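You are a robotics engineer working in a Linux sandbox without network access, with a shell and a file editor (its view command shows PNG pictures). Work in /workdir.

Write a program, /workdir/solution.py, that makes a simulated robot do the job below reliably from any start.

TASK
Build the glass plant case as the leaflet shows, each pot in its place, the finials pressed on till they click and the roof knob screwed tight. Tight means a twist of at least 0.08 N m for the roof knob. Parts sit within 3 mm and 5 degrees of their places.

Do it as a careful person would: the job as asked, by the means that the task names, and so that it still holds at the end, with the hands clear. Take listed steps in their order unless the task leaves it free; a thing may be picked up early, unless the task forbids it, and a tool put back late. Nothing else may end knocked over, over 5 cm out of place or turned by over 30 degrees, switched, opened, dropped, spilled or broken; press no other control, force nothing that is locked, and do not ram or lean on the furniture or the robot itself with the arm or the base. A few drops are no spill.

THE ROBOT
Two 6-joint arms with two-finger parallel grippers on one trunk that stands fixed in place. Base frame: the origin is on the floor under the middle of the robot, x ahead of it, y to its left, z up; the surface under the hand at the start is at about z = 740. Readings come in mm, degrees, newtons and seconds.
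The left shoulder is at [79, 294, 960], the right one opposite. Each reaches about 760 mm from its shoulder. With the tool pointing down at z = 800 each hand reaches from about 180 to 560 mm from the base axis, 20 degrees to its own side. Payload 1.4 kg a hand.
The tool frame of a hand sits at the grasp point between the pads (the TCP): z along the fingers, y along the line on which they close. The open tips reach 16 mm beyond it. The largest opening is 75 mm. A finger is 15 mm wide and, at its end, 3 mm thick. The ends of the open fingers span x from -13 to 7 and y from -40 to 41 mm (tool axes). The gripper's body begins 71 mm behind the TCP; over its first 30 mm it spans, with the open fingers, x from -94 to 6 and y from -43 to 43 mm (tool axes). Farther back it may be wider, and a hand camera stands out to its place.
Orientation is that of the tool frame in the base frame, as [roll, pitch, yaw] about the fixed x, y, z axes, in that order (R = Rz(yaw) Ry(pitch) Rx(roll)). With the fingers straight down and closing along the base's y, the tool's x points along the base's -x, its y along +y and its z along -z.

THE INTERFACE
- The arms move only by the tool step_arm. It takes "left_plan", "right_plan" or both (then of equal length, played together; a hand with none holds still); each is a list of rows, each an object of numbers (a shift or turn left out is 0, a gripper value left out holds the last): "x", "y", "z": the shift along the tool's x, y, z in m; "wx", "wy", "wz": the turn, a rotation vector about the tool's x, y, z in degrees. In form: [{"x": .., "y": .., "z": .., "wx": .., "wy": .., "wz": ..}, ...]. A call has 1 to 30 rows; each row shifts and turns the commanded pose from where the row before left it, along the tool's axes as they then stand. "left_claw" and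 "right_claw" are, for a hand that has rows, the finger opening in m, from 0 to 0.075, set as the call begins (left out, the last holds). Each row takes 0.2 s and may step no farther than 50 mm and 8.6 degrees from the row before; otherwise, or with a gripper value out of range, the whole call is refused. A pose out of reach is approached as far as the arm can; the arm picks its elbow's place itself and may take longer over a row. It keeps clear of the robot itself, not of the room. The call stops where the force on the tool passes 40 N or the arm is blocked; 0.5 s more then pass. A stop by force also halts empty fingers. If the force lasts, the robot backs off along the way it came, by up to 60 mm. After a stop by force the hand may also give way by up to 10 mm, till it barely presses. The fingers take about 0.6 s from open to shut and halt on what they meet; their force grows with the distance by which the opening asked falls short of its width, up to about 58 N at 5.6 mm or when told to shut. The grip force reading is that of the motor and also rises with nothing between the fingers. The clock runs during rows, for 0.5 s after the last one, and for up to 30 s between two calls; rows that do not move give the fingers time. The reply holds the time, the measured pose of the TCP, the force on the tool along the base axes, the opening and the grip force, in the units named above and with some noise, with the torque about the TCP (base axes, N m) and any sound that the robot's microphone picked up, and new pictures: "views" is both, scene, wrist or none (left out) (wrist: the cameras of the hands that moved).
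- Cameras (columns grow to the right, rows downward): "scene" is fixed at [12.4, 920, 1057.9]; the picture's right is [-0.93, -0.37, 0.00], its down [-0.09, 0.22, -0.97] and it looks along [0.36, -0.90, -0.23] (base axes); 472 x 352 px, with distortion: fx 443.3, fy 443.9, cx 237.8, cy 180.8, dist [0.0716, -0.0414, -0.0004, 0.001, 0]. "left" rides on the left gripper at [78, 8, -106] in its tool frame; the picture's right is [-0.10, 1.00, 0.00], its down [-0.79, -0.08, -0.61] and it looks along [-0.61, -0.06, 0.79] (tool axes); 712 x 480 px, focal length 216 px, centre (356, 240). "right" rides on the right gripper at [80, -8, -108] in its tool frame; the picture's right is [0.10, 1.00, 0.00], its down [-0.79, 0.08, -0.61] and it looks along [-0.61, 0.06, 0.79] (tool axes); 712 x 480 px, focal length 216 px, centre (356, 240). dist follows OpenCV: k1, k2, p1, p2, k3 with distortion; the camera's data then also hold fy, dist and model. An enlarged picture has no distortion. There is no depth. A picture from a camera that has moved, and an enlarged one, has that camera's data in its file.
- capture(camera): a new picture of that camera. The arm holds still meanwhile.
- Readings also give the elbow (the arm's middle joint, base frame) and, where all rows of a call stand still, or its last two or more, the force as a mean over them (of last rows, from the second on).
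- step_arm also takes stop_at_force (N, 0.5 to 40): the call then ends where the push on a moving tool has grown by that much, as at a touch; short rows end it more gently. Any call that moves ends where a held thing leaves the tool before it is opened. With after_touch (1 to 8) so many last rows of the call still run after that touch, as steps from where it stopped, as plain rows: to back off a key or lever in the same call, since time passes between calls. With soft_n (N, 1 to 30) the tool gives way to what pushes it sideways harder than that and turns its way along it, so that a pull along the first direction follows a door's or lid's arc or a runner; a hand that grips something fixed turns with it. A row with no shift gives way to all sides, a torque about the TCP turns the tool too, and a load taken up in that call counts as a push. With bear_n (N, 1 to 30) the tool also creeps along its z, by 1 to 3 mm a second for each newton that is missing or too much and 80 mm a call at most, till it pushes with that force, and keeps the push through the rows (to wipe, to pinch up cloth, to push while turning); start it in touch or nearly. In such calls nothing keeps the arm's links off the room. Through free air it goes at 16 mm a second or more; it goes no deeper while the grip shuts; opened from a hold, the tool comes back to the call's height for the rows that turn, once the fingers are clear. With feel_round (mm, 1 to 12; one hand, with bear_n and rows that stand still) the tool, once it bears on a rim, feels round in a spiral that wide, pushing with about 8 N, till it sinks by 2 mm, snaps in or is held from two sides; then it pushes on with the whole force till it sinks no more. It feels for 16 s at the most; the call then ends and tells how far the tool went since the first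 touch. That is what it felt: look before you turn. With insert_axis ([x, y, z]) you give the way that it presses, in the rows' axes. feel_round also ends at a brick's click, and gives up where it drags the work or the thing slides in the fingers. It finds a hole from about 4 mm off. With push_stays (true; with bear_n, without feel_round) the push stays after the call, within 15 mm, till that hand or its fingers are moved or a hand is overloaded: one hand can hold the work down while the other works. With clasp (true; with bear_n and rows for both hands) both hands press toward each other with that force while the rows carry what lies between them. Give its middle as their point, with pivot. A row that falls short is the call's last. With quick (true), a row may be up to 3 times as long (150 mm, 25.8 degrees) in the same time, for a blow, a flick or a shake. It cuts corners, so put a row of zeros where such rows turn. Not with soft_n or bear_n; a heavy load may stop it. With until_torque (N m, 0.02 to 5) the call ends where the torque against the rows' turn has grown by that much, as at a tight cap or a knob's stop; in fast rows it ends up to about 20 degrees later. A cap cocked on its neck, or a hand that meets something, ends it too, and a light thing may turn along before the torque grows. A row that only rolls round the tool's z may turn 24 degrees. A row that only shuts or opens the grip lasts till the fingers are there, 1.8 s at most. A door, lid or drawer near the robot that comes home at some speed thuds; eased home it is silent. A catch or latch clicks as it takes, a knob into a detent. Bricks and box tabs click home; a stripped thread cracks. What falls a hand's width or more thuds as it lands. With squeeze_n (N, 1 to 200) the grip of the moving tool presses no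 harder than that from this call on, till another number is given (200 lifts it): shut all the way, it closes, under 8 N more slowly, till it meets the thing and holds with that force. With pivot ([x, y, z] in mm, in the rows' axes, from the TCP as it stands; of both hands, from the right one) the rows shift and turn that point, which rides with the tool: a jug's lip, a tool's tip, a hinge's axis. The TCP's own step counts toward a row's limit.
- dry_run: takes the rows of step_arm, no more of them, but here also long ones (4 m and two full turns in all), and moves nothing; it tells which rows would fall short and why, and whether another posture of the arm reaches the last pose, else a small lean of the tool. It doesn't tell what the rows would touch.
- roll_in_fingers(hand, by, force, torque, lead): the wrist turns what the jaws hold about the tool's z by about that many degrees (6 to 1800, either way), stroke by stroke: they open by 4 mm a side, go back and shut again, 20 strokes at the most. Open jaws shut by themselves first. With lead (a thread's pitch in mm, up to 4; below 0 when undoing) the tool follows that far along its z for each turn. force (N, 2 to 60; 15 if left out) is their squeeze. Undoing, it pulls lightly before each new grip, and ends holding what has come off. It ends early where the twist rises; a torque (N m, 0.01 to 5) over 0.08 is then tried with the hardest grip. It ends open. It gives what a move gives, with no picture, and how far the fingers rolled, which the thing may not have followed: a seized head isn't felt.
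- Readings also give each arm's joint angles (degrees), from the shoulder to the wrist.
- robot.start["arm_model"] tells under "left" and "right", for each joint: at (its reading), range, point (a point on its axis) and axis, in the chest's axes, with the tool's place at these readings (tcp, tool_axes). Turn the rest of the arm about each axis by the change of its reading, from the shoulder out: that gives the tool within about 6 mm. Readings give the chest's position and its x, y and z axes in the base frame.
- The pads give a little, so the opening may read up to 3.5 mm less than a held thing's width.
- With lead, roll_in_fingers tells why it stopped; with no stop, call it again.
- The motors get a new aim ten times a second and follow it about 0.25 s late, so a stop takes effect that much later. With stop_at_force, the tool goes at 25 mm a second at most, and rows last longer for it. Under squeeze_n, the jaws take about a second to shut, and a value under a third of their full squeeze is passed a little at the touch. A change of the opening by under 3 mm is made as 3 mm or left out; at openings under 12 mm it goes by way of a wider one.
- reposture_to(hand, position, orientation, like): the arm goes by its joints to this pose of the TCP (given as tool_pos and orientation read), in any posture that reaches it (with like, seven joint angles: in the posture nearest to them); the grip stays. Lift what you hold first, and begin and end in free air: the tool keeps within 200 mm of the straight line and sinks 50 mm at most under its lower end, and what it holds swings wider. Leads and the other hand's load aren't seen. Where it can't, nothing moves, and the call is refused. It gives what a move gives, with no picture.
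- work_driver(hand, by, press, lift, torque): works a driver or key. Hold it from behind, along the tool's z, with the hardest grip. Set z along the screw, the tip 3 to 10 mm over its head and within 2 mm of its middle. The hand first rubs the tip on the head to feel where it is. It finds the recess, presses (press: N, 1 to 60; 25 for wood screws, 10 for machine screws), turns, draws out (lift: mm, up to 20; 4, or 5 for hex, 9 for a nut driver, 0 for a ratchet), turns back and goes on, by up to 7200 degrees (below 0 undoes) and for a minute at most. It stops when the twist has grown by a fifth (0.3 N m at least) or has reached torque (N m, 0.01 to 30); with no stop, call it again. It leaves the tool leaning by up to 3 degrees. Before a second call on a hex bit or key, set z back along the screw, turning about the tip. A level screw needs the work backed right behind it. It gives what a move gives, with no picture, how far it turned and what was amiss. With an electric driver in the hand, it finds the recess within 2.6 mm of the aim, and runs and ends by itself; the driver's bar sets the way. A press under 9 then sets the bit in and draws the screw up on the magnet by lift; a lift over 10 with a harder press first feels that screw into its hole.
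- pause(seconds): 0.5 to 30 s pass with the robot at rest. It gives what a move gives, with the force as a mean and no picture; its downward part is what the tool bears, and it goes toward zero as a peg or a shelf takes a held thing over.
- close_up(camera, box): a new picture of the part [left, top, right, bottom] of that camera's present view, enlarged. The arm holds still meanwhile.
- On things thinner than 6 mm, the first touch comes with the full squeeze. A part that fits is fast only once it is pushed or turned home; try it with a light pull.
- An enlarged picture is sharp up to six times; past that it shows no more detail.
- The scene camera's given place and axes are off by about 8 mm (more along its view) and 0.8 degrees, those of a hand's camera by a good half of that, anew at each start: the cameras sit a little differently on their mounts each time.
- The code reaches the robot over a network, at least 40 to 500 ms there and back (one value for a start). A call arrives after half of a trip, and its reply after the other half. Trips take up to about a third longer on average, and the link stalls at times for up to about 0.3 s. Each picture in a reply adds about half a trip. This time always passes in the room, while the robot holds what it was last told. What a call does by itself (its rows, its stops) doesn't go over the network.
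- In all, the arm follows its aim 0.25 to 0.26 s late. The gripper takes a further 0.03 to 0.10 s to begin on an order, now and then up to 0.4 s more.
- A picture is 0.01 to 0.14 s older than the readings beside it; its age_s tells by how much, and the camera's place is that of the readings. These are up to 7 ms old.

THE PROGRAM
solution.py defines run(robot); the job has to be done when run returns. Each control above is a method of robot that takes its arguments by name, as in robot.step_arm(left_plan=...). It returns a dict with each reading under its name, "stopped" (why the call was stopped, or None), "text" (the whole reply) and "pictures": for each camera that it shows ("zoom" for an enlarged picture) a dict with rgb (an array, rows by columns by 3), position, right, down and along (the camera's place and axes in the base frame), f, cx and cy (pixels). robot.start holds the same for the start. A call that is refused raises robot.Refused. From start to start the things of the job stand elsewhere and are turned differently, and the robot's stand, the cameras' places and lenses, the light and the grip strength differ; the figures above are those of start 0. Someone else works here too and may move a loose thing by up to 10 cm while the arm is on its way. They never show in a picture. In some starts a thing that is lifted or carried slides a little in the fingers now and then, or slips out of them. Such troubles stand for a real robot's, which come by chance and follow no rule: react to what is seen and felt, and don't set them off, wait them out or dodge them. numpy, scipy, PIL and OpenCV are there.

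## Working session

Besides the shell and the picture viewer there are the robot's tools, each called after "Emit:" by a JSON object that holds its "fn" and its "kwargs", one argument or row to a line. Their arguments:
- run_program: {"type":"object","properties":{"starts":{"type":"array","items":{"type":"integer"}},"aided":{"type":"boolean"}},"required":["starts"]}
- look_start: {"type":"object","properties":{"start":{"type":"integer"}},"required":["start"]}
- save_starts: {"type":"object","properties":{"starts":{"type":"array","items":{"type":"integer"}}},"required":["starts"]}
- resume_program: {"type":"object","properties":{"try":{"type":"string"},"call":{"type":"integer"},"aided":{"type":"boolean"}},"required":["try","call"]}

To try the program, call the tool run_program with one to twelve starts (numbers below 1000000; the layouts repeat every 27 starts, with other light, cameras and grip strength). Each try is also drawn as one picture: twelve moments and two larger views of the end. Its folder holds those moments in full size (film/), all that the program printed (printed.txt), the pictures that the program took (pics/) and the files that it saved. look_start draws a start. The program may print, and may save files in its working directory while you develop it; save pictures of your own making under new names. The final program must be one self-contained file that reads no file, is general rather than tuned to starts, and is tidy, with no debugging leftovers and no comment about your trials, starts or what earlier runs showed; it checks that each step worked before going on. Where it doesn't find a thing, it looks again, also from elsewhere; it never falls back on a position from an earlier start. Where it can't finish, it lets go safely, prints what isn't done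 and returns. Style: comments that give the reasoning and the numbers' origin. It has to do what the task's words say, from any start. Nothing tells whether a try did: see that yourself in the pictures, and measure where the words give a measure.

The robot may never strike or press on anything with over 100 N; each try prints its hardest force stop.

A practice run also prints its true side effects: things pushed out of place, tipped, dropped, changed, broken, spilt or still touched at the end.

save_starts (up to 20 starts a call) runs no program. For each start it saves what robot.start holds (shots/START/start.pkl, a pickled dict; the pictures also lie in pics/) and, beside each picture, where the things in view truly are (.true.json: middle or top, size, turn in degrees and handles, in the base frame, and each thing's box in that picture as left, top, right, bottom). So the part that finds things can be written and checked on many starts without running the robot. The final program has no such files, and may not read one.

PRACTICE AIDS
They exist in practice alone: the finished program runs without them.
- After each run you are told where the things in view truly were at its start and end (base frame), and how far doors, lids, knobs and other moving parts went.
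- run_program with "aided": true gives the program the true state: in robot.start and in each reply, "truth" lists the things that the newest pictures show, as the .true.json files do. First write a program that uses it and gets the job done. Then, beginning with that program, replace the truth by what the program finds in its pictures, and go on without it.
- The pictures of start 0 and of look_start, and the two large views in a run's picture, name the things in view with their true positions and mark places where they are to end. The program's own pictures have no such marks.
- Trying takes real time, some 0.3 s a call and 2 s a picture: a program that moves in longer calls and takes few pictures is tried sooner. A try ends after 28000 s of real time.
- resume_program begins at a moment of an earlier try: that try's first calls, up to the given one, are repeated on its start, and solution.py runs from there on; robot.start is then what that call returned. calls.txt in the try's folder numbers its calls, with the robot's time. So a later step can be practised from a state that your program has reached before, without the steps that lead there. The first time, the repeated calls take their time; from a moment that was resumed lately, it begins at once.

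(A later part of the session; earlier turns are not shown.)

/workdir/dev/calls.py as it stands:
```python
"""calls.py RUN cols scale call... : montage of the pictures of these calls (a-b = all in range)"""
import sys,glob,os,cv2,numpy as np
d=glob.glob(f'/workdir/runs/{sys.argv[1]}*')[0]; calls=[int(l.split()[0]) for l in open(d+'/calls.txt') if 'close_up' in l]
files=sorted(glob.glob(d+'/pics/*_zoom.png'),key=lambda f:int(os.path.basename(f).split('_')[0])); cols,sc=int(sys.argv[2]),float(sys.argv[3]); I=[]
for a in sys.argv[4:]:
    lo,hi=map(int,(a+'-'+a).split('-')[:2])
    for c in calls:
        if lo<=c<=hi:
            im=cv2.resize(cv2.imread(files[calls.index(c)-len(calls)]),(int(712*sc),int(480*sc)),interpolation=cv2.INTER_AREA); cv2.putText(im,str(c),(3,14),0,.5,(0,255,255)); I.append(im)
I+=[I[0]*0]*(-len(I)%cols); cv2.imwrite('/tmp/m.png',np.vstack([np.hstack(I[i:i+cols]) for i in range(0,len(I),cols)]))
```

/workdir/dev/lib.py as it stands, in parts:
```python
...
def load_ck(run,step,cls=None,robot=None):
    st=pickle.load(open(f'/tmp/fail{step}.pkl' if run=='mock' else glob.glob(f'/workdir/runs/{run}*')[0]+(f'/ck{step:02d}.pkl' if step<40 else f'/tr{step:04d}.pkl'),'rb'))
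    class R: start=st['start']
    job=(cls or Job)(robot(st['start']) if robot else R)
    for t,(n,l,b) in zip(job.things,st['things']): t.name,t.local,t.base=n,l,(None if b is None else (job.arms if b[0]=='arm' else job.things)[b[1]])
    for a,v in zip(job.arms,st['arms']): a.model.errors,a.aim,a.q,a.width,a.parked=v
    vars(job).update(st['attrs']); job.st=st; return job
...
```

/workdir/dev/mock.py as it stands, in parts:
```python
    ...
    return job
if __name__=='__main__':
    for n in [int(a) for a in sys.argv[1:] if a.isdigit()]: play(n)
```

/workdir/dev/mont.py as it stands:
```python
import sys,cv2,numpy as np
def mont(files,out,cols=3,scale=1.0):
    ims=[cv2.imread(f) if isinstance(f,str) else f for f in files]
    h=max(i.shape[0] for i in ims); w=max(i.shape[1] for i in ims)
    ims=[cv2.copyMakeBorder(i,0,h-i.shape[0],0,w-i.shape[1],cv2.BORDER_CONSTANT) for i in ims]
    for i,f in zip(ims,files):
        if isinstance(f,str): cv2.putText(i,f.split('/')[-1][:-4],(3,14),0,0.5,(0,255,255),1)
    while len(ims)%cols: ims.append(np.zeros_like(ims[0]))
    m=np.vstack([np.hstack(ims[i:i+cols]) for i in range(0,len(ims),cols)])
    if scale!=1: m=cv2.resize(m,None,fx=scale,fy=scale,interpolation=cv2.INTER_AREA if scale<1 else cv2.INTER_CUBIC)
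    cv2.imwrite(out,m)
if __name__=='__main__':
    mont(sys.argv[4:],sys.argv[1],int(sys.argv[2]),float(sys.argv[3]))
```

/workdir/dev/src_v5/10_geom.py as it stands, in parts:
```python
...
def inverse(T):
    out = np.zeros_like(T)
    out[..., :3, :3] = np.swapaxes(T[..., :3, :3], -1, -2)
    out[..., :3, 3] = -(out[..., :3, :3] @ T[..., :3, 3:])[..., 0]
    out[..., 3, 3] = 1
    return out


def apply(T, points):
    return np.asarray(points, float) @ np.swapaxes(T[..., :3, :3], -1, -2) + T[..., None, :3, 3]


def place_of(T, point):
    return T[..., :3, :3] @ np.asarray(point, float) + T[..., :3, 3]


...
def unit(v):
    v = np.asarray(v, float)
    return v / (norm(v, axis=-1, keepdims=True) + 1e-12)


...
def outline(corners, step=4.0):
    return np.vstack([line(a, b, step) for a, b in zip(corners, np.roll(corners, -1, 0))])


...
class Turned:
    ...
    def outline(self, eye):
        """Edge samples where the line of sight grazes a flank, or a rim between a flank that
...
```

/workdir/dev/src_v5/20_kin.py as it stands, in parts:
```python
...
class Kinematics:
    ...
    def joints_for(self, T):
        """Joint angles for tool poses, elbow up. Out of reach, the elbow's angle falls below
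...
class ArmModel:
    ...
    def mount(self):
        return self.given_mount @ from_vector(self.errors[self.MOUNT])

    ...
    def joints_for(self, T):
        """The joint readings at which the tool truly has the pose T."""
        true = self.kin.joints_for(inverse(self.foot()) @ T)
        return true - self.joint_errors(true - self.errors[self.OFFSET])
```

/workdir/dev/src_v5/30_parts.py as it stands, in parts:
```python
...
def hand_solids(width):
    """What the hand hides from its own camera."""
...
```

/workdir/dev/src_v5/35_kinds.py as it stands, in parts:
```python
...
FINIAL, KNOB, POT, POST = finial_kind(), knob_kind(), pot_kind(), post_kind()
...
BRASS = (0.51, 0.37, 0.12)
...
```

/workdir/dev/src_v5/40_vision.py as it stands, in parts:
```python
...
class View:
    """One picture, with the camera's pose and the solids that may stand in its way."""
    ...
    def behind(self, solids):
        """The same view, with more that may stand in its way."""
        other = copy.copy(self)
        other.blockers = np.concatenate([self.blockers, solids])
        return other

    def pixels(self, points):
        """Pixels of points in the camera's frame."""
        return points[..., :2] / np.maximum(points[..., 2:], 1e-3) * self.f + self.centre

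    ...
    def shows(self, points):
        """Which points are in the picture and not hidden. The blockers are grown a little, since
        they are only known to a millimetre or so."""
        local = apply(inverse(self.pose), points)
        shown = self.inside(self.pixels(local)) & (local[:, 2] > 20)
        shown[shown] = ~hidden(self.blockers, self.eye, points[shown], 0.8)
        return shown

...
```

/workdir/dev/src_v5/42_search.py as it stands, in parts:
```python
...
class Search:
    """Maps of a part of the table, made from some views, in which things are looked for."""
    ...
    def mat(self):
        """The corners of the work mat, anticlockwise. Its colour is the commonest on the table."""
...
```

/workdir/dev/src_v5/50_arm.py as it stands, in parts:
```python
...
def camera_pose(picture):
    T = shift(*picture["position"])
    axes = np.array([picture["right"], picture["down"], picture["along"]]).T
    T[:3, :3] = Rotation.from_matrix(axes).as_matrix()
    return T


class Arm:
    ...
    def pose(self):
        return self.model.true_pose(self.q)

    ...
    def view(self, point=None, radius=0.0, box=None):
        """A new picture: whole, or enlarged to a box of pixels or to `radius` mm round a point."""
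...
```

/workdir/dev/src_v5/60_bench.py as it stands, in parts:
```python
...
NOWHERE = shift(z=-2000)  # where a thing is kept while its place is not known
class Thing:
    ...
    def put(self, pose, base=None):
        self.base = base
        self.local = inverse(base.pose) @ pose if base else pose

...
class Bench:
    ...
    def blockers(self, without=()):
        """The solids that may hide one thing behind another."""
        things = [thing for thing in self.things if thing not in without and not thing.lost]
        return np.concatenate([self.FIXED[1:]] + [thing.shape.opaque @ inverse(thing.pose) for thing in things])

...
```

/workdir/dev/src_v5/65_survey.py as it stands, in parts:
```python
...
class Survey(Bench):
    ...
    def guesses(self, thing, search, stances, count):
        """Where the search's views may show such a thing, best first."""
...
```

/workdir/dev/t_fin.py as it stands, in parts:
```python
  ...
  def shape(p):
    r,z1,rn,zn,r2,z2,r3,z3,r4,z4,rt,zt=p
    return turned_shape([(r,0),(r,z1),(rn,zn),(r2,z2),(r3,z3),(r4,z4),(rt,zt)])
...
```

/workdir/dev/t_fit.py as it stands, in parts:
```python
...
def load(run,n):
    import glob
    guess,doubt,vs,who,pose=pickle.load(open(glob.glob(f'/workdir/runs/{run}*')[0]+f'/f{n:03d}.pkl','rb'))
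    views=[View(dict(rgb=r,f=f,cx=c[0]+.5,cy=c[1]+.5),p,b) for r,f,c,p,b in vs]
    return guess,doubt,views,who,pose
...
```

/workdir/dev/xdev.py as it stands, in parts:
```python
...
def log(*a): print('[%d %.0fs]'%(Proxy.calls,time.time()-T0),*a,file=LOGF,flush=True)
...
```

View /workdir/runs/045_start45/film.png

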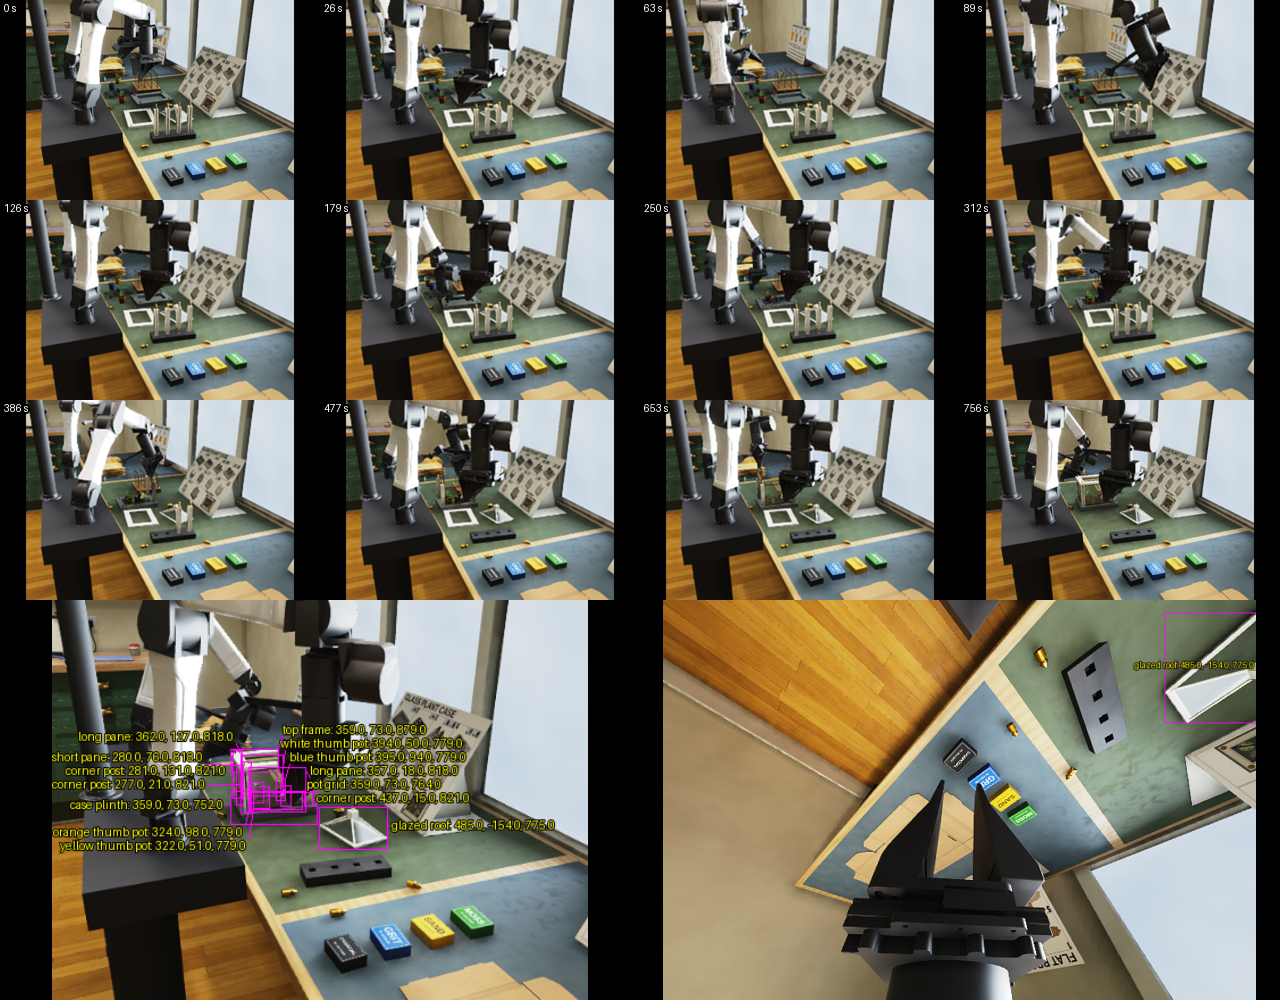

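```bash
cd /workdir; awk -F'[][ ]' '$2>=67 && $2<=67' runs/045_start45/trace.txt | cut -c1-130 | head; awk -F'[][ ]' '$2>=282 && $2<=354' runs/045_start45/trace.txt | grep -v "fit#" | cut -c1-130;  awk -F'[][ ]' '$2>=186 && $2<=217' runs/045_start45/trace.txt | grep -v "fit#" | cut -c1-130; grep -n close_up runs/045_start45/calls.txt | awk -F: '{print $2}' | awk '$1<70{printf "%s ",$1}'; cd dev; python3 calls.py 045 3 0.62 36-50; grep -n "def outline_colours" -A22 src/4*.py; grep -n "def brass" -A14 src/42_search.py
```

```text
[67 104s]   look [514. 499. 759.]
[67 104s]     judge pot 0.76 [511.45 498.9  742.3 ] [0.34 0.34 0.32]
[67 104s]  find pot True [285. 128.] [279. 368.] [340. 480.] [511. 499.]
[67 105s]  find knob True [497. -40.]
[67 108s]  find finial True [ 324. -457.] [ 261. -360.] [ 500. -419.] [158. 477.]
[67 108s] STEP 1 bringing the plinth within reach
[67 114s]  leg plinth left from [358.  82. 766.] lean 0 to [256.  68. 766.] lean 0 table
[67 117s]  leg orange pot left from [285. 128. 782.] lean 0 to [263. 449. 782.] lean 0 table
[67 120s]  leg orange pot left from [285. 128. 782.] lean 0 to [269. 437. 782.] lean 0 table
[282 499s] STEP 12 the panes
[282 499s]  leg pane left from [532. 294. 819.] lean 19 to [346.  22. 838.] lean 19 plinth
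[285 504s]   look [478. 302. 752.]
[285 504s]     judge pane rack 0.89 [476.57 302.87 740.41] None
[310 540s]   lowered h 5.4 lag 4.4 F [-0.3 -0.2 15.2]
[330 572s]   lowered h 5.1 lag 3.8 F [-2.7 -0.3 12.9]
[351 602s]   lowered h 0.9 lag 4.5 F [-2.1  0.  12.4]
[354 606s] STEP 13 the panes
[354 606s]  leg pane left from [494. 298. 819.] lean 19 to [349. 132. 838.] lean 19 plinth
[186 337s] STEP 7 the posts
[186 338s] STEP 8 the posts
[186 338s]  leg post right from [ 322. -317.  857.] lean 36 to [433. 130. 859.] lean 36 plinth
[189 344s]   look [ 391. -324.  751.]
[189 344s]     judge post stand 0.79 [ 390.51 -323.93  742.57] None
[203 366s]   lowered h 13.0 lag 8.4 F [ 3.   1.4 10.8]
[214 387s]   lowered h -2.4 lag 7.2 F [ 2.4 -0.7  9.8]
[217 394s] STEP 9 the posts
[217 394s]  leg post right from [ 368. -321.  857.] lean 24 to [430.  20. 859.] lean 24 plinth
2 4 7 9 11 13 15 17 19 21 24 26 28 30 32 34 37 39 41 43 45 47 51 53 55 57 59 61 64 67 69 src/42_search.py:10:def outline_colours(shape, T, view):
src/42_search.py-11-    """The colours just inside and just outside the outline of a turned shape."""
src/42_search.py-12-    eye = place_of(inverse(T), view.eye)
src/42_search.py-13-    edges = shape.turned.outline(eye)
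src/42_search.py-14-    inwards = unit(np.cross(edges[:, 3:], edges[:, :3] - eye))
src/42_search.py-15-    inwards *= np.sign((inwards * (shape.middle - edges[:, :3])).sum(1, keepdims=True))
src/42_search.py-16-    return [view.colours(apply(T, edges[:, :3] + depth * inwards))[1] for depth in (2.0, -3.0)]
src/42_search.py-17-
src/42_search.py-18-
src/42_search.py-19-class Search:
src/42_search.py-20-    """Maps of a part of the table, made from some views, in which things are looked for."""
src/42_search.py-21-
src/42_search.py-22-    CELL = 4.0
src/42_search.py-23-
src/42_search.py-24-    def __init__(self, views, slack=5.0, middle=(470, 40), half=(370, 680)):
src/42_search.py-25-        self.views, self.slack = views, slack
src/42_search.py-26-        steps = [np.arange(m - h, m + h, self.CELL) for m, h in zip(middle, half)]
src/42_search.py-27-        self.cells = np.stack(np.meshgrid(*steps, [TABLE], indexing="ij"), -1)[:, :, 0]
src/42_search.py-28-        self.size = self.cells.shape[:2]
src/42_search.py-29-        self.levels, self.edge_maps = {}, {}
src/42_search.py-30-
src/42_search.py-31-    def level(self, z):
src/42_search.py-32-        """For each view, the cells that it shows at this height, and where it shows them."""
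91:    def brass(self, z):
92-        """How much yellower than its surroundings each cell is at this height."""
93-        maps = self.colour_maps(z)
94-        yellow = np.minimum(maps[..., 0], 1.25 * maps[..., 1]) - maps[..., 2]
95-        mean = np.nansum(yellow, 0) / np.maximum(np.isfinite(yellow).sum(0), 1)
96-        mean = mean.astype(np.float32)
97-        # Opening with a square wider than a finial or the knob leaves only their surroundings.
98-        around = cv2.morphologyEx(mean, cv2.MORPH_OPEN, np.ones((11, 11)))
99-        return cv2.GaussianBlur(mean - around, (0, 0), 1.0)
100-
101-    def mat(self):
102-        """The corners of the work mat, anticlockwise. Its colour is the commonest on the table."""
103-        maps = self.colour_maps(0)
104-        middle = (np.abs(self.cells[..., :2] - (480, 50)) < (170, 350)).all(-1)
105-        plain = np.zeros(self.size, np.uint8)
```

View /tmp/m.png

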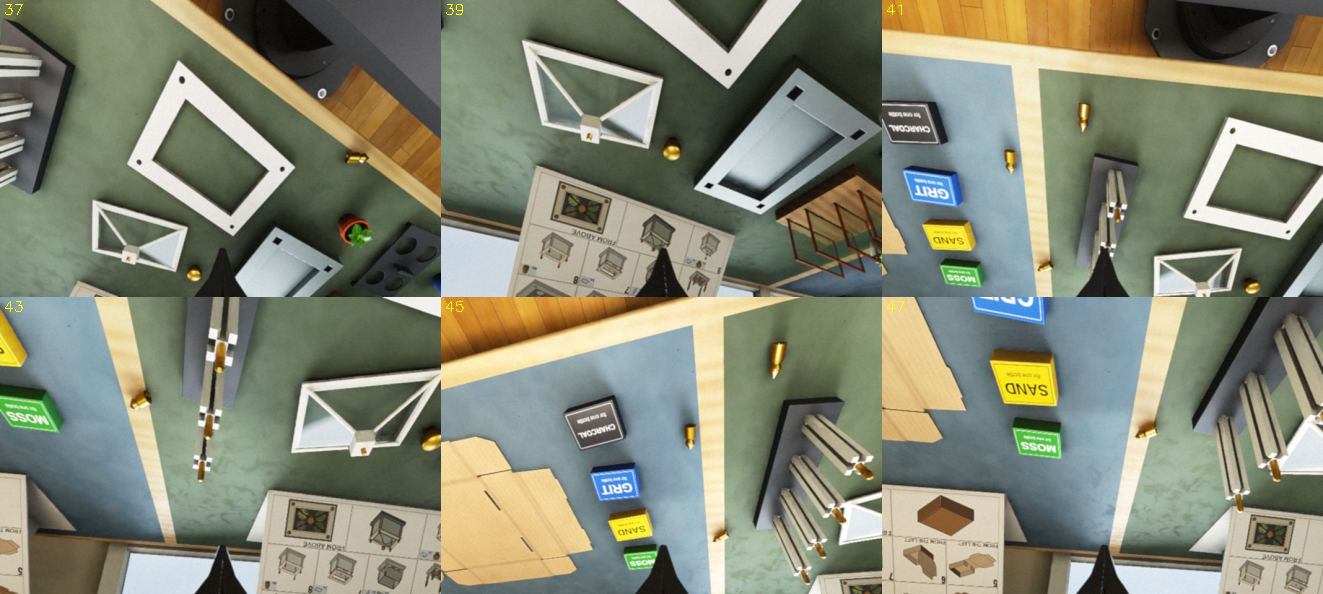

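```bash
cd /workdir/dev; ls -t *.py | head -40 | tr '\n' ' '; ls worlds | tr '\n' ' '; ls /workdir/runs/*/ck01.pkl | cut -d/ -f4 | tr '\n' ' '; cat src/42_search.py | sed -n 1,9p; sed -n 31,111p src/42_search.py
```

```text
t1.py mock.py xdev.py e1.py x1.py t2.py t_knobseat.py shapefit.py lib.py t_rake.py calls.py t_fin.py t_rack.py t_pot.py edit.py mkworlds.py t_kp.py t_w.py e2.py t_fp2.py t_fp.py t_a.py t_fit2.py t_fit.py cfg.py t_self.py t_site.py t_sur.py t_det2.py t_det.py t_cal2.py t_cal.py x3.py t_route.py ortho.py t_first.py m_plat.py m_small.py m_parts.py meas.py 0.pkl 1.pkl 10.pkl 11.pkl 12.pkl 13.pkl 14.pkl 2.pkl 26.pkl 3.pkl 4.pkl 5.pkl 6.pkl 7.pkl 8.pkl 9.pkl 014_start0 018_start15 032_start1 033_start4 034_start28 036_start48 037_start31 039_start39 040_start53 041_start43 045_start45 

def plan_edges(shape, stance):
    """Sparse edges for the coarse search: what shows from above, at a few heights only."""
    edges = moved_edges(stance, shape.edges_from(place_of(inverse(stance), (0, 0, 600))))
    edges[:, 2] = 6 * np.round(edges[:, 2] / 6)
    return thinned(edges[np.isin(edges[:, 2], thinned(np.sort(edges[:, 2]), 9))], 70)


    def level(self, z):
        """For each view, the cells that it shows at this height, and where it shows them."""
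        if z not in self.levels:
            self.levels[z] = []
            for view in self.views:
                cells = self.cells.reshape(-1, 3) + (0, 0, z)
                shown = np.flatnonzero(view.shows(cells))
                points = apply(inverse(view.pose), cells[shown]).astype(np.float32)
                allowed = np.maximum(self.slack * view.f / norm(points, axis=1), 1.8)
                self.levels[z].append((view, shown, points, view.pixels(points), allowed))
        return self.levels[z]

    def edge_map(self, z, heading, slope):
        """For each cell, how near to it the views show an edge of this height and direction."""
        total = np.full(np.prod(self.size), 0.02, np.float32)  # an unseen cell counts a little
        weight = np.full(len(total), 0.1, np.float32)
        for view, shown, points, pixels, allowed in self.level(z):
            along = (turn(Z_AXIS, heading) @ turn(Y_AXIS, -slope))[:3, 0] @ view.pose[:3, :3]
            across = along[:2] * points[:, 2:] - points[:, :2] * along[2]
            total[shown] += np.maximum(1 - (view.edge_distance(pixels, across) / allowed) ** 2, 0)
            weight[shown] += 1
        return (total / weight).reshape(self.size)

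    def places(self, edges, yaws, count, liking=1.0):
        """The best few distinct poses on the table for a set of edges."""
        peaks, step = [], 180 / DIRECTIONS
        for yaw in yaws:
            score = np.zeros(self.size, np.float32)
            for x, y, z, *along in moved_edges(turn(Z_AXIS, yaw), edges):
                dx, dy, dz = np.multiply(along, -1 if along[2] < 0 else 1)
                slope = 30 * round(np.degrees(np.arcsin(min(dz, 1))) / 30)
                heading = step * round(np.degrees(np.arctan2(dy, dx)) / step)
                heading = 0 if slope == 90 else heading % (360 if slope else 180)
                (i0, i1), (j0, j1) = ((max(k, 0), n + min(k, 0)) for k, n in
                                      zip((round(x / self.CELL), round(y / self.CELL)), self.size))
                key = (round(z), heading, slope)
                if key not in self.edge_maps:
                    self.edge_maps[key] = self.edge_map(*key)
                if i0 < i1 and j0 < j1:
                    rows, columns = (slice(n - b, n - a) for n, a, b in zip(self.size, (i0, j0), (i1, j1)))
                    score[rows, columns] += self.edge_maps[key][i0:i1, j0:j1]
            score *= liking
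            score[score < cv2.dilate(score, np.ones((7, 7)))] = 0
            for index in np.argpartition(-score, count, axis=None)[:count]:
                peaks.append((score.flat[index], *self.cells.reshape(-1, 3)[index, :2], yaw))
        chosen = []
        for score, x, y, yaw in sorted(peaks, reverse=True):
            turns = [abs(wrapped(yaw - c)) for a, b, c in chosen if np.hypot(x - a, y - b) < 16]
            if score > 0 and len(chosen) < count and len(turns) < 3 and min(turns, default=90) > 20:
                chosen.append((x, y, yaw))
        return [flat_pose(x, y, TABLE, yaw) for x, y, yaw in chosen]

    def colour_maps(self, z):
        """For each view, the colour of each cell at this height; NaN where it isn't shown."""
        maps = np.full((len(self.views), np.prod(self.size), 3), np.nan, np.float32)
        for colours, view in zip(maps, self.views):
            shown, found = view.colours(self.cells.reshape(-1, 3) + (0, 0, z))
            colours[shown] = found
        return maps.reshape(-1, *self.size, 3)

    def brass(self, z):
        """How much yellower than its surroundings each cell is at this height."""
        maps = self.colour_maps(z)
        yellow = np.minimum(maps[..., 0], 1.25 * maps[..., 1]) - maps[..., 2]
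        mean = np.nansum(yellow, 0) / np.maximum(np.isfinite(yellow).sum(0), 1)
        mean = mean.astype(np.float32)
        # Opening with a square wider than a finial or the knob leaves only their surroundings.
        around = cv2.morphologyEx(mean, cv2.MORPH_OPEN, np.ones((11, 11)))
        return cv2.GaussianBlur(mean - around, (0, 0), 1.0)

    def mat(self):
        """The corners of the work mat, anticlockwise. Its colour is the commonest on the table."""
        maps = self.colour_maps(0)
        middle = (np.abs(self.cells[..., :2] - (480, 50)) < (170, 350)).all(-1)
        plain = np.zeros(self.size, np.uint8)
        for colours in maps:
            if np.isfinite(colours[middle]).sum() > 6000:
                plain |= norm(colours - np.nanmedian(colours[middle], 0), axis=-1) < 0.03
        _, labels, stats, _ = cv2.connectedComponentsWithStats(cv2.erode(plain, np.ones((3, 3))))
        largest = 1 + stats[1:, cv2.CC_STAT_AREA].argmax()
        return cv2.convexHull(self.cells[labels == largest][:, :2].astype(np.float32))[:, 0].astype(float)
```

```bash
cd /workdir/dev; sed -n 1,214p src/40_vision.py
```

```text
# ---------------------------------------------------------------------------------------------
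# Seeing: a part is found by laying its edges on the edges of a picture
# ---------------------------------------------------------------------------------------------

DIRECTIONS = 8  # edge directions told apart in the coarse search


class View:
    """One picture, with the camera's pose and the solids that may stand in its way."""

    def __init__(self, picture, pose, blockers=()):
        self.rgb = picture["rgb"]
        self.f = picture["f"]
        self.centre = np.array([picture["cx"], picture["cy"]]) - 0.5  # pixel 0 spans 0 to 1
        self.size = np.array(self.rgb.shape[1::-1])
        self.pose, self.eye = pose, pose[:3, 3]
        self.blockers = np.reshape(blockers, (-1, PLANES, 4))
        # The root evens out the contrast between dark and light parts.
        smooth = cv2.GaussianBlur(16 * np.sqrt(self.rgb.astype(np.float32) + 8), (0, 0), 0.9)
        self.dx = cv2.Sobel(smooth, -1, 1, 0, scale=0.125)
        self.dy = cv2.Sobel(smooth, -1, 0, 1, scale=0.125)
        # Most pixels show no edge, so the median gradient is the camera's grain.
        grain = np.median(np.sqrt((self.dx[::4, ::4] ** 2 + self.dy[::4, ::4] ** 2).sum(-1)))
        self.faint = max(2.2 * grain, 1.5)
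        self.distances = self.distance_maps()
        # Where the picture is burnt out, white on white shows no edge.
        grey = self.rgb.mean(2, dtype=np.float32)
        self.glare = cv2.erode(grey, np.ones((7, 7))) > max(0.92 * np.percentile(grey[::4, ::4], 99), 180)

    def distance_maps(self):
        """For each direction, the pixels to the nearest edge that runs about that way."""
        dx, dy = (np.int16(8 * d) for d in (self.dx, self.dy))
        is_edge = cv2.Canny(dx, dy, 8 * self.faint, 14 * self.faint, L2gradient=True) > 0
        rows, columns = np.nonzero(is_edge)
        gx, gy = self.dx[rows, columns], self.dy[rows, columns]
        angle = 0.5 * np.arctan2(2 * (gx * gy).sum(1), (gx * gx - gy * gy).sum(1)) + np.pi / 2
        maps = []
        for k in range(DIRECTIONS):
            off = (angle / np.pi * DIRECTIONS - k + DIRECTIONS / 2) % DIRECTIONS
            near = np.abs(off - DIRECTIONS / 2) < 0.95
            image = np.ones(is_edge.shape, np.uint8)
            image[rows[near], columns[near]] = 0
            maps.append(cv2.distanceTransform(image, cv2.DIST_L2, 3))
        return np.minimum(maps, 1e3).astype(np.float16)

    def behind(self, solids):
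        """The same view, with more that may stand in its way."""
        other = copy.copy(self)
        other.blockers = np.concatenate([self.blockers, solids])
        return other

    def pixels(self, points):
        """Pixels of points in the camera's frame."""
        return points[..., :2] / np.maximum(points[..., 2:], 1e-3) * self.f + self.centre

    def inside(self, pixels, border=3):
        return ((pixels > border) & (pixels < self.size - 1 - border)).all(-1)

    def shows(self, points):
        """Which points are in the picture and not hidden. The blockers are grown a little, since
        they are only known to a millimetre or so."""
        local = apply(inverse(self.pose), points)
        shown = self.inside(self.pixels(local)) & (local[:, 2] > 20)
        shown[shown] = ~hidden(self.blockers, self.eye, points[shown], 0.8)
        return shown

    def colours(self, points):
        """The shares of red, green and blue at those of the points that the picture shows."""
        shown = self.shows(points)
        columns, rows = self.pixels(apply(inverse(self.pose), points[shown])).round().astype(int).T
        rgb = self.rgb[rows, columns] + 6.0  # so that black counts as grey
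        return shown, rgb / rgb.sum(1, keepdims=True)

    def trace(self, T, edges):
        """Camera coordinates, pixels and picture directions of the edges of a part at T."""
        seen_from = inverse(self.pose) @ T
        points = apply(seen_from, edges[:, :3])
        along = edges[:, 3:] @ np.swapaxes(seen_from[..., :3, :3], -1, -2)
        across = along[..., :2] * points[..., 2:] - points[..., :2] * along[..., 2:]
        return points, self.pixels(points), across

    def edge_distance(self, pixels, directions):
        angle = np.arctan2(directions[..., 1], directions[..., 0])
        k = np.round(angle / np.pi * DIRECTIONS).astype(int) % DIRECTIONS
        at = np.clip(pixels + 0.5, 0, self.size - 1).astype(int)
        return self.distances[k, at[..., 1], at[..., 0]].astype(np.float32)

    def edge_offsets(self, pixels, normals, reach):
        """For each sample, the sub-pixel way along its normal to the likeliest edge, and whether
        there is one."""
        steps = np.arange(-reach - 1, reach + 1.1, 0.5)
        at = (pixels[:, None] + steps[:, None] * normals[:, None]).astype(np.float32)
        dx, dy = (cv2.remap(d, at, None, cv2.INTER_CUBIC) for d in (self.dx, self.dy))
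        nx, ny = normals[:, 0, None, None], normals[:, 1, None, None]
        across, along = norm(dx * nx + dy * ny, axis=2), norm(dx * ny - dy * nx, axis=2)
        before, here, after = across[:, :-2], across[:, 1:-1], across[:, 2:]
        peak = (here >= before) & (here > after) & (here > self.faint) & (here > 1.7 * along[:, 1:-1])
        liking = peak * here / (here + 3 * self.faint) * np.exp(-1.5 * (steps[1:-1] / reach) ** 2)
        row, best = np.arange(len(pixels)), liking.argmax(1)
        a, b, c = before[row, best], here[row, best], after[row, best]
        return steps[best + 1] + 0.25 * (a - c) / np.minimum(a - 2 * b + c, -1e-6), peak[row, best]


def visible_edges(shape, T, view):
    """The edge samples of a shape at T which this view should show."""
    edges = shape.edges_from(place_of(inverse(T), view.eye))
    points, _, across = view.trace(T, edges)
    edges = edges[norm(across, axis=1) > 0.2 * points[:, 2]]  # not those seen end on
    return edges[view.shows(apply(T, edges[:, :3]))]


def doubt_about(T, frame, spreads):
    """Columns of small motions of the pose T, in its own axes, for independent shifts along and
    turns about the axes of another frame."""
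    relative = inverse(T) @ frame
    R, p = relative[:3, :3], relative[:3, 3]
    columns = np.zeros((6, 6))
    columns[:3, :3] = columns[3:, 3:] = R
    columns[:3, 3:] = np.radians(np.cross(p, R.T).T)
    return columns * spreads


def support(view, poses, edges, slack):
    """For each pose, the share of the samples that have an edge within about `slack` mm."""
    points, pixels, across = view.trace(poses, edges)
    allowed = np.maximum(slack * view.f / np.maximum(points[..., 2], 20), 1.8)
    near = np.maximum(1 - (view.edge_distance(pixels, across) / allowed) ** 2, 0)
    return np.where(view.inside(pixels) & (points[..., 2] > 20), near, 0.2).mean(-1)


def thinned(rows, count):
    return rows[np.linspace(0, len(rows) - 1, min(count, len(rows))).astype(int)]


def edge_slopes(view, T, edges):
    """Pixels and normals of edge samples, and how a small motion of T moves them along the normal."""
    points, pixels, across = view.trace(T, edges)
    normals = unit(np.c_[-across[:, 1], across[:, 0]])
    pull = np.c_[normals, -(normals * points[:, :2]).sum(1) / points[:, 2]] * view.f / points[:, 2:]
    pull = pull @ view.pose[:3, :3].T @ T[:3, :3]
    return pixels, normals, np.c_[pull, np.radians(np.cross(edges[:, :3], pull))]


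def settle_roughly(shape, guess, root, views):
    """Random search with a shrinking tolerance, so that no nearby wrong edge holds the fit.
    A pose is guess @ from_vector(root @ u), with u of unit spread. Gives the best few u."""
    sets = [(view, thinned(visible_edges(shape, guess, view), 110)) for view in views]
    sets = [(view, edges) for view, edges in sets if len(edges) > 5]
    if not sets:
        return np.zeros((1, 6))
    moves = np.vstack([edge_slopes(view, guess, edges)[2] @ root * view.trace(guess, edges)[0][:, 2:]
                       / view.f for view, edges in sets])  # mm per unit of u
    stiffness = moves.T @ moves / len(moves)
    slack = max(0.6 * np.sqrt(np.trace(stiffness)), 0.6)
    rng = np.random.default_rng(0)
    u = np.vstack([np.zeros(6), 1.2 * rng.standard_normal((900, 6))])
    while True:
        poses = guess @ from_vector(u @ root.T)
        score = sum(len(edges) * support(view, poses, edges, slack) for view, edges in sets)
        u = u[np.argsort(0.004 * (u ** 2).sum(1) - score / len(moves))]
        if slack <= 0.6:
            return u[:1]
        slack = max(0.55 * slack, 0.6)
        step = np.linalg.cholesky(np.linalg.inv(8 * stiffness / slack ** 2 + 3 * np.eye(6)))
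        u = np.vstack([u[:25], np.repeat(u[:25], 16, 0) + rng.standard_normal((400, 6)) @ step.T])


class Fit:
    """A fitted pose. `share` of the visible edge samples (`count` of them) lie on picture edges;
    `information` is what the pictures alone tell about the pose, `spread` what doubt is left."""

    def __init__(self, pose, share=0.0, count=0, information=None, spread=None, surprise=0.0):
        self.pose, self.share, self.count = pose, share, count
        self.information, self.spread, self.surprise = information, spread, surprise

    def good(self, share=0.5, count=25):
        return self.share >= share and self.count >= count and self.surprise < 5


def fit_pose(shape, guess, doubt, views, rough=True):
    """The pose near `guess` at which the shape's edges lie best on the views' edges. The columns
    of `doubt` say how the guess may be wrong."""
    root = np.linalg.cholesky(doubt @ doubt.T + 1e-6 * np.eye(6))
    u = settle_roughly(shape, guess, root, views)[0] if rough else np.zeros(6)
    for reach in (5, 3.5, 2.5, 2):
        T = guess @ from_vector(root @ u)
        matches, total = [], 0
        for view in views:
            edges = visible_edges(shape, T, view)
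            if len(edges):
                pixels, normals, _ = edge_slopes(view, T, edges)
                offsets, found = view.edge_offsets(pixels, normals, reach)
                matches.append((view, edges[found], (pixels + offsets[:, None] * normals)[found]))
                total += (found | ~view.glare[tuple(pixels.round().astype(int).T[::-1])]).sum()
        if sum(len(edges) for _, edges, _ in matches) < 6:
            return Fit(guess)
        for _ in range(3):
            T = guess @ from_vector(root @ u)
            misses, slopes = [], []
            for view, edges, targets in matches:
                pixels, normals, slope = edge_slopes(view, T, edges)
                misses.append(((pixels - targets) * normals).sum(1))
                slopes.append(slope)
            miss, slope = np.concatenate(misses), np.vstack(slopes)
            # Neighbouring samples err together, so each counts as good to only 1.2 pixels.
            weight = 1 / (1 + (miss / (0.3 * reach)) ** 2) / 1.2 ** 2
            information = slope.T @ (slope * weight[:, None])
            stiffness = root.T @ information @ root + np.eye(6)
            u = u - np.linalg.solve(stiffness, root.T @ slope.T @ (weight * miss) + u)
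    count = int((np.abs(miss) < 1.1).sum())
    spread = np.sqrt(np.diag(root @ np.linalg.inv(stiffness) @ root.T))
    return Fit(guess @ from_vector(root @ u), count / total, count, information, spread, norm(u))
```

```bash
cd /workdir/dev; cat > t_brass.py <<'E'
from lib import *
def sweep_views(run,job):
    d=glob.glob(f'/workdir/runs/{run}*')[0]; out=[]
    for f in sorted(glob.glob(d+'/pics/*_zoom.json'),key=lambda f:int(os.path.basename(f).split('_')[0])):
        p=json.load(open(f))
        if abs(p['f']/job.arms[0].robot.start['pictures']['left']['f']-712/380)<.03 and abs(p['cx']-356)<2 and abs(p['cy']-442)<6:
            p['rgb']=np.ascontiguousarray(cv2.imread(f[:-4]+'png')[:,:,::-1]); arm=job.arms[len(out)<6]
            arm.q=arm.kin.joints_for(camera_pose(p)@inverse(arm.model.given_mount))
            out.append(View(p,arm.pose@arm.model.mount(),hand_solids(0)@inverse(arm.pose)))
            if len(out)==12: break
    return out
def feats(shape,T,view):
    eye=place_of(inverse(T),view.eye); E=shape.turned.outline(eye); inw=unit(np.cross(E[:,3:],E[:,:3]-eye)); inw*=np.sign((inw*(shape.middle-E[:,:3])).sum(1,keepdims=True))
    def px(d):
        c,r=np.clip(view.pixels(apply(inverse(view.pose)@T,E[:,:3]+d*inw)).round().astype(int),0,view.size-1).T; return view.rgb[r,c]+6.
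    i,o=px(2),px(-4); si,so=i/i.sum(1,keepdims=True),o/o.sum(1,keepdims=True); allin=np.vstack([px(d) for d in(1.5,3,4.5,6)]).sum(1)
    return np.percentile(norm(si-so,axis=1),25),(norm(so-BRASS,axis=1)<.08).mean(),np.log(np.percentile(allin,90)/np.percentile(allin,10))
if __name__=='__main__':
  for run in sys.argv[1:]:
    job=load_ck(run,1); true=[t.middle for t in job.finials if not t.lost]; 
    for t in job.finials: t.put(NOWHERE)
    job.barred=[]; views=sweep_views(run,job); s=Search([v.behind(job.blockers()) for v in views]); print(run,len(views),'mat x0',job.mat[:,0].min())
    seen=[]
    for m,T,c in job.guesses(job.finials[0],s,FINIAL.stances[:1],37):
        mid=place_of(T,FINIAL.shape.middle)
        if m<.33 or any(norm(mid-o)<14 for o in seen): continue
        seen.append(mid); vs=[v for v in s.views if v.shows(mid[None]).all()]; vs.sort(key=lambda v:norm(v.eye-mid))
        print('  ','T' if min(norm(mid-t) for t in true)<10 else '-','%.2f'%m,mid.round(),c,*[np.array(feats(FINIAL.shape,T,v)) for v in vs[:2]])
E
./py t_brass.py 045 041 040 > /tmp/a.txt 2>&1 & ./py t_brass.py 039 037 036 034 > /tmp/b.txt 2>&1; wait; cat /tmp/a.txt /tmp/b.txt | cut -c1-130
```

```text
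045 12 mat x0 208.0
   T 0.92 [ 325. -456.  745.] [0.5  0.36 0.15] [0.25 0.   1.38] [0.12 0.   0.75]
   T 0.87 [ 261. -360.  747.] [0.52 0.36 0.12] [0.14 0.   1.36] [0.21 0.   1.39]
   T 0.74 [ 499. -419.  746.] [0.48 0.35 0.16] [0.07 0.   1.64] [0.07 0.   1.15]
   T 0.70 [158. 477. 746.] [0.47 0.34 0.18]
   - 0.69 [168. 522. 755.] [0.51 0.34 0.15]
   - 0.68 [211.  66. 743.] [0.51 0.36 0.12] [0.06 0.   1.74] [0.14 0.   1.83]
   - 0.57 [175.  46. 755.] [0.49 0.35 0.16] [0.01 0.   0.57] [0.01 0.65 0.12]
   - 0.57 [169. 453. 746.] [0.47 0.34 0.18] [0.01 0.34 0.15]
   - 0.56 [178. 299. 747.] [0.51 0.33 0.16] [0.02 0.38 0.7 ]
   - 0.55 [177. -12. 747.] [0.48 0.33 0.19] [0.03 0.38 0.19] [0.01 0.81 0.14]
   - 0.50 [ 185. -460.  743.] [0.48 0.37 0.15] [0.01 0.79 0.06]
   - 0.48 [ 185. -416.  747.] [0.49 0.35 0.16] [0.01 0.81 0.09]
   - 0.46 [177. 429. 748.] [0.46 0.34 0.2 ] [0.01 0.01 0.26]
   - 0.42 [ 184. -365.  748.] [0.49 0.35 0.16] [0.01 0.8  0.12]
   - 0.40 [178. 486. 747.] [0.48 0.34 0.18] [0.01 0.37 0.47]
   - 0.38 [ 189. -298.  747.] [0.53 0.33 0.15] [0.02 0.38 0.58]
   - 0.37 [ 185. -430.  747.] [0.47 0.38 0.16] [0.01 0.8  0.08]
   - 0.36 [181. 161. 746.] [0.45 0.33 0.22] [0.01 0.18 0.99] [0.01 0.13 0.5 ]
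041 12 mat x0 176.0
   T 0.83 [ 197. -433.  748.] [0.55 0.35 0.11] [0.04 0.25 1.35] [0.2  0.   1.37]
   T 0.80 [ 563. -226.  747.] [0.5  0.38 0.13] [0.16 0.01 1.2 ] [0.1  0.   1.52]
   T 0.80 [ 228. -362.  746.] [0.5  0.38 0.13] [0.23 0.   1.46] [0.22 0.   1.57]
   T 0.78 [ 448. -248.  747.] [0.5  0.38 0.12] [0.16 0.   1.48] [0.15 0.   1.47]
040 12 mat x0 268.0
   T 0.98 [ 367. -388.  745.] [0.54 0.38 0.08] [0.11 0.07 1.15] [0.22 0.   1.12]
   T 0.94 [ 491. -259.  747.] [0.49 0.38 0.13] [0.13 0.   1.83] [0.03 0.   1.76]
   T 0.90 [ 336. -244.  748.] [0.49 0.38 0.12] [0.07 0.   1.81] [0.08 0.   1.44]
   T 0.77 [ 719. -186.  751.] [0.45 0.38 0.16] [0.05 0.   1.74] [0.02 0.   1.68]
   - 0.53 [ 219. -270.  748.] [0.51 0.34 0.15] [0.01 0.75 0.3 ] [0.01 0.94 0.68]
   - 0.48 [228.  48. 745.] [0.51 0.34 0.15] [0.02 0.74 0.51] [0.01 0.2  0.14]
   - 0.42 [229. -48. 748.] [0.48 0.35 0.17] [0.01 0.39 0.2 ] [0.01 0.78 0.65]
   - 0.39 [226. 259. 746.] [0.5  0.36 0.14] [0.02 0.82 0.31] [0.01 0.51 0.29]
   - 0.39 [242.  66. 747.] [0.46 0.37 0.17] [0.02 0.59 0.66] [0.02 0.21 0.39]
   - 0.38 [239. -70. 747.] [0.47 0.36 0.16] [0.02 0.47 0.48] [0.02 0.61 0.49]
   - 0.36 [232.  80. 745.] [0.5  0.34 0.16] [0.02 0.54 0.21] [0.   0.76 0.23]
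   - 0.36 [243. 254. 747.] [0.47 0.36 0.17] [0.01 0.56 0.45] [0.02 0.26 0.14]
   - 0.34 [ 376. -375.  747.] [0.47 0.37 0.13] [0.   0.03 0.93] [0.   0.05 0.97]
039 12 mat x0 320.0
   T 0.87 [338. -54. 748.] [0.55 0.36 0.09] [0.11 0.17 1.15] [0.18 0.   1.29]
   T 0.81 [ 354. -243.  746.] [0.48 0.37 0.15] [0.13 0.   1.69] [0.04 0.   1.29]
   T 0.78 [ 402. -384.  746.] [0.52 0.36 0.11] [0.05 0.24 1.21] [0.08 0.   1.14]
   T 0.78 [378. -74. 746.] [0.5  0.36 0.14] [0.11 0.   1.75] [0.05 0.   1.59]
   - 0.46 [468. 582. 745.] [0.45 0.34 0.21] [0.03 0.04 0.57] [0.04 0.05 0.41]
   - 0.34 [782. 574. 746.] [0.41 0.34 0.24] [0.01 0.   0.09] [0.01 0.   0.12]
037 12 mat x0 268.0
   T 0.88 [ 365. -381.  747.] [0.51 0.37 0.12] [0.16 0.07 1.38] [0.11 0.   1.39]
   T 0.85 [ 310. -251.  745.] [0.5  0.38 0.11] [0.06 0.   1.59] [0.23 0.   1.53]
   T 0.79 [ 271. -352.  745.] [0.55 0.36 0.1 ] [0.15 0.   1.27] [0.16 0.   1.46]
   T 0.74 [ 760. -246.  750.] [0.44 0.36 0.19] [0.03 0.   1.79] [0.04 0.   1.84]
   - 0.48 [229. 274. 747.] [0.5  0.34 0.15] [0.01 0.66 0.33] [0.01 0.8  0.12]
   - 0.47 [225. 455. 747.] [0.48 0.36 0.16] [0.01 0.81 0.09] [0.01 0.21 0.13]
   - 0.45 [237. 251. 745.] [0.5  0.35 0.15] [0.03 0.39 0.64] [0.01 0.67 0.1 ]
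   - 0.43 [ 227. -259.  746.] [0.49 0.33 0.18] [0.02 0.31 0.75] [0.01 0.78 1.02]
   - 0.42 [231. -45. 748.] [0.48 0.34 0.18] [0.01 0.51 0.32] [0.01 0.76 1.27]
   - 0.39 [ 377. -390.  748.] [0.46 0.35 0.15] [0.01 0.08 1.4 ] [0.01 0.02 1.46]
   - 0.39 [229. -59. 745.] [0.53 0.33 0.14] [0.01 0.46 0.5 ] [0.01 0.91 0.49]
036 12 mat x0 236.0
   T 0.83 [ 340. -368.  744.] [0.54 0.35 0.11] [0.1 0.  1.5] [0.16 0.   1.44]
   T 0.73 [254. -61. 746.] [0.56 0.37 0.09] [0.16 0.1  1.45] [0.09 0.29 1.3 ]
   T 0.70 [ 262. -204.  745.] [0.53 0.36 0.11] [0.17 0.   1.46] [0.15 0.   1.65]
   T 0.67 [ 707. -142.  747.] [0.46 0.39 0.15] [0.02 0.01 2.35] [0.14 0.   2.88]
   - 0.45 [217. 264. 749.] [0.55 0.33 0.12] [0.01 0.38 0.97] [0.01 0.53 0.05]
   - 0.44 [335. 706. 750.] [0.55 0.33 0.1 ] [0.02 0.29 1.18]
   - 0.41 [304. 717. 754.] [0.58 0.33 0.09] [0.05 0.89 0.51]
   - 0.39 [299. 703. 752.] [0.55 0.35 0.11] [0.04 0.41 1.18]
   T 0.37 [ 724. -147.  745.] [0.42 0.38 0.21] [0.03 0.15 1.8 ] [0.01 0.12 1.21]
   - 0.37 [ 262. -219.  743.] [0.43 0.38 0.18] [0.01 0.02 1.23] [0.02 0.04 1.47]
   - 0.36 [227. -70. 748.] [0.49 0.34 0.16] [0.03 0.43 1.12] [0.01 0.2  0.16]
   - 0.34 [ 589. -371.  746.] [0.4  0.35 0.24] [0.01 0.   0.16] [0.01 0.   0.2 ]
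034 12 mat x0 244.0
   T 0.92 [ 263. -207.  747.] [0.52 0.36 0.12] [0.09 0.05 1.27] [0.06 0.07 1.5 ]
   T 0.92 [ 438. -408.  744.] [0.55 0.37 0.09] [0.32 0.   1.03] [0.05 0.03 1.13]
   T 0.87 [ 358. -282.  747.] [0.5  0.38 0.12] [0.05 0.28 1.84] [0.12 0.   1.56]
   T 0.78 [358.  12. 745.] [0.47 0.37 0.15] [0.17 0.   1.71] [0.11 0.   1.88]
   - 0.54 [ 224. -263.  747.] [0.52 0.34 0.14] [0.01 0.67 0.63] [0.01 1.   0.11]
   - 0.51 [235. 251. 745.] [0.49 0.36 0.14] [0.03 0.56 0.62] [0.02 0.09 0.16]
   - 0.47 [227. 274. 747.] [0.5  0.35 0.14] [0.01 0.72 0.23] [0.   0.78 0.13]
   - 0.46 [ 236. -238.  749.] [0.51 0.34 0.15] [0.01 0.66 0.6 ] [0.01 0.72 1.34]
   - 0.40 [242. -70. 748.] [0.54 0.33 0.13] [0.02 0.58 0.53] [0.01 0.59 0.42]
   - 0.39 [219. 435. 748.] [0.47 0.38 0.16] [0.01 0.75 0.1 ] [0.01 0.01 0.19]
   - 0.38 [ 258. -223.  748.] [0.41 0.35 0.23] [0.02 0.32 1.27] [0.03 0.34 1.43]
   - 0.37 [233. -46. 748.] [0.48 0.35 0.17] [0.02 0.51 0.31] [0.01 0.8  0.73]
   - 0.37 [206. 282. 746.] [0.48 0.35 0.17] [0.04 0.27 0.28]
```

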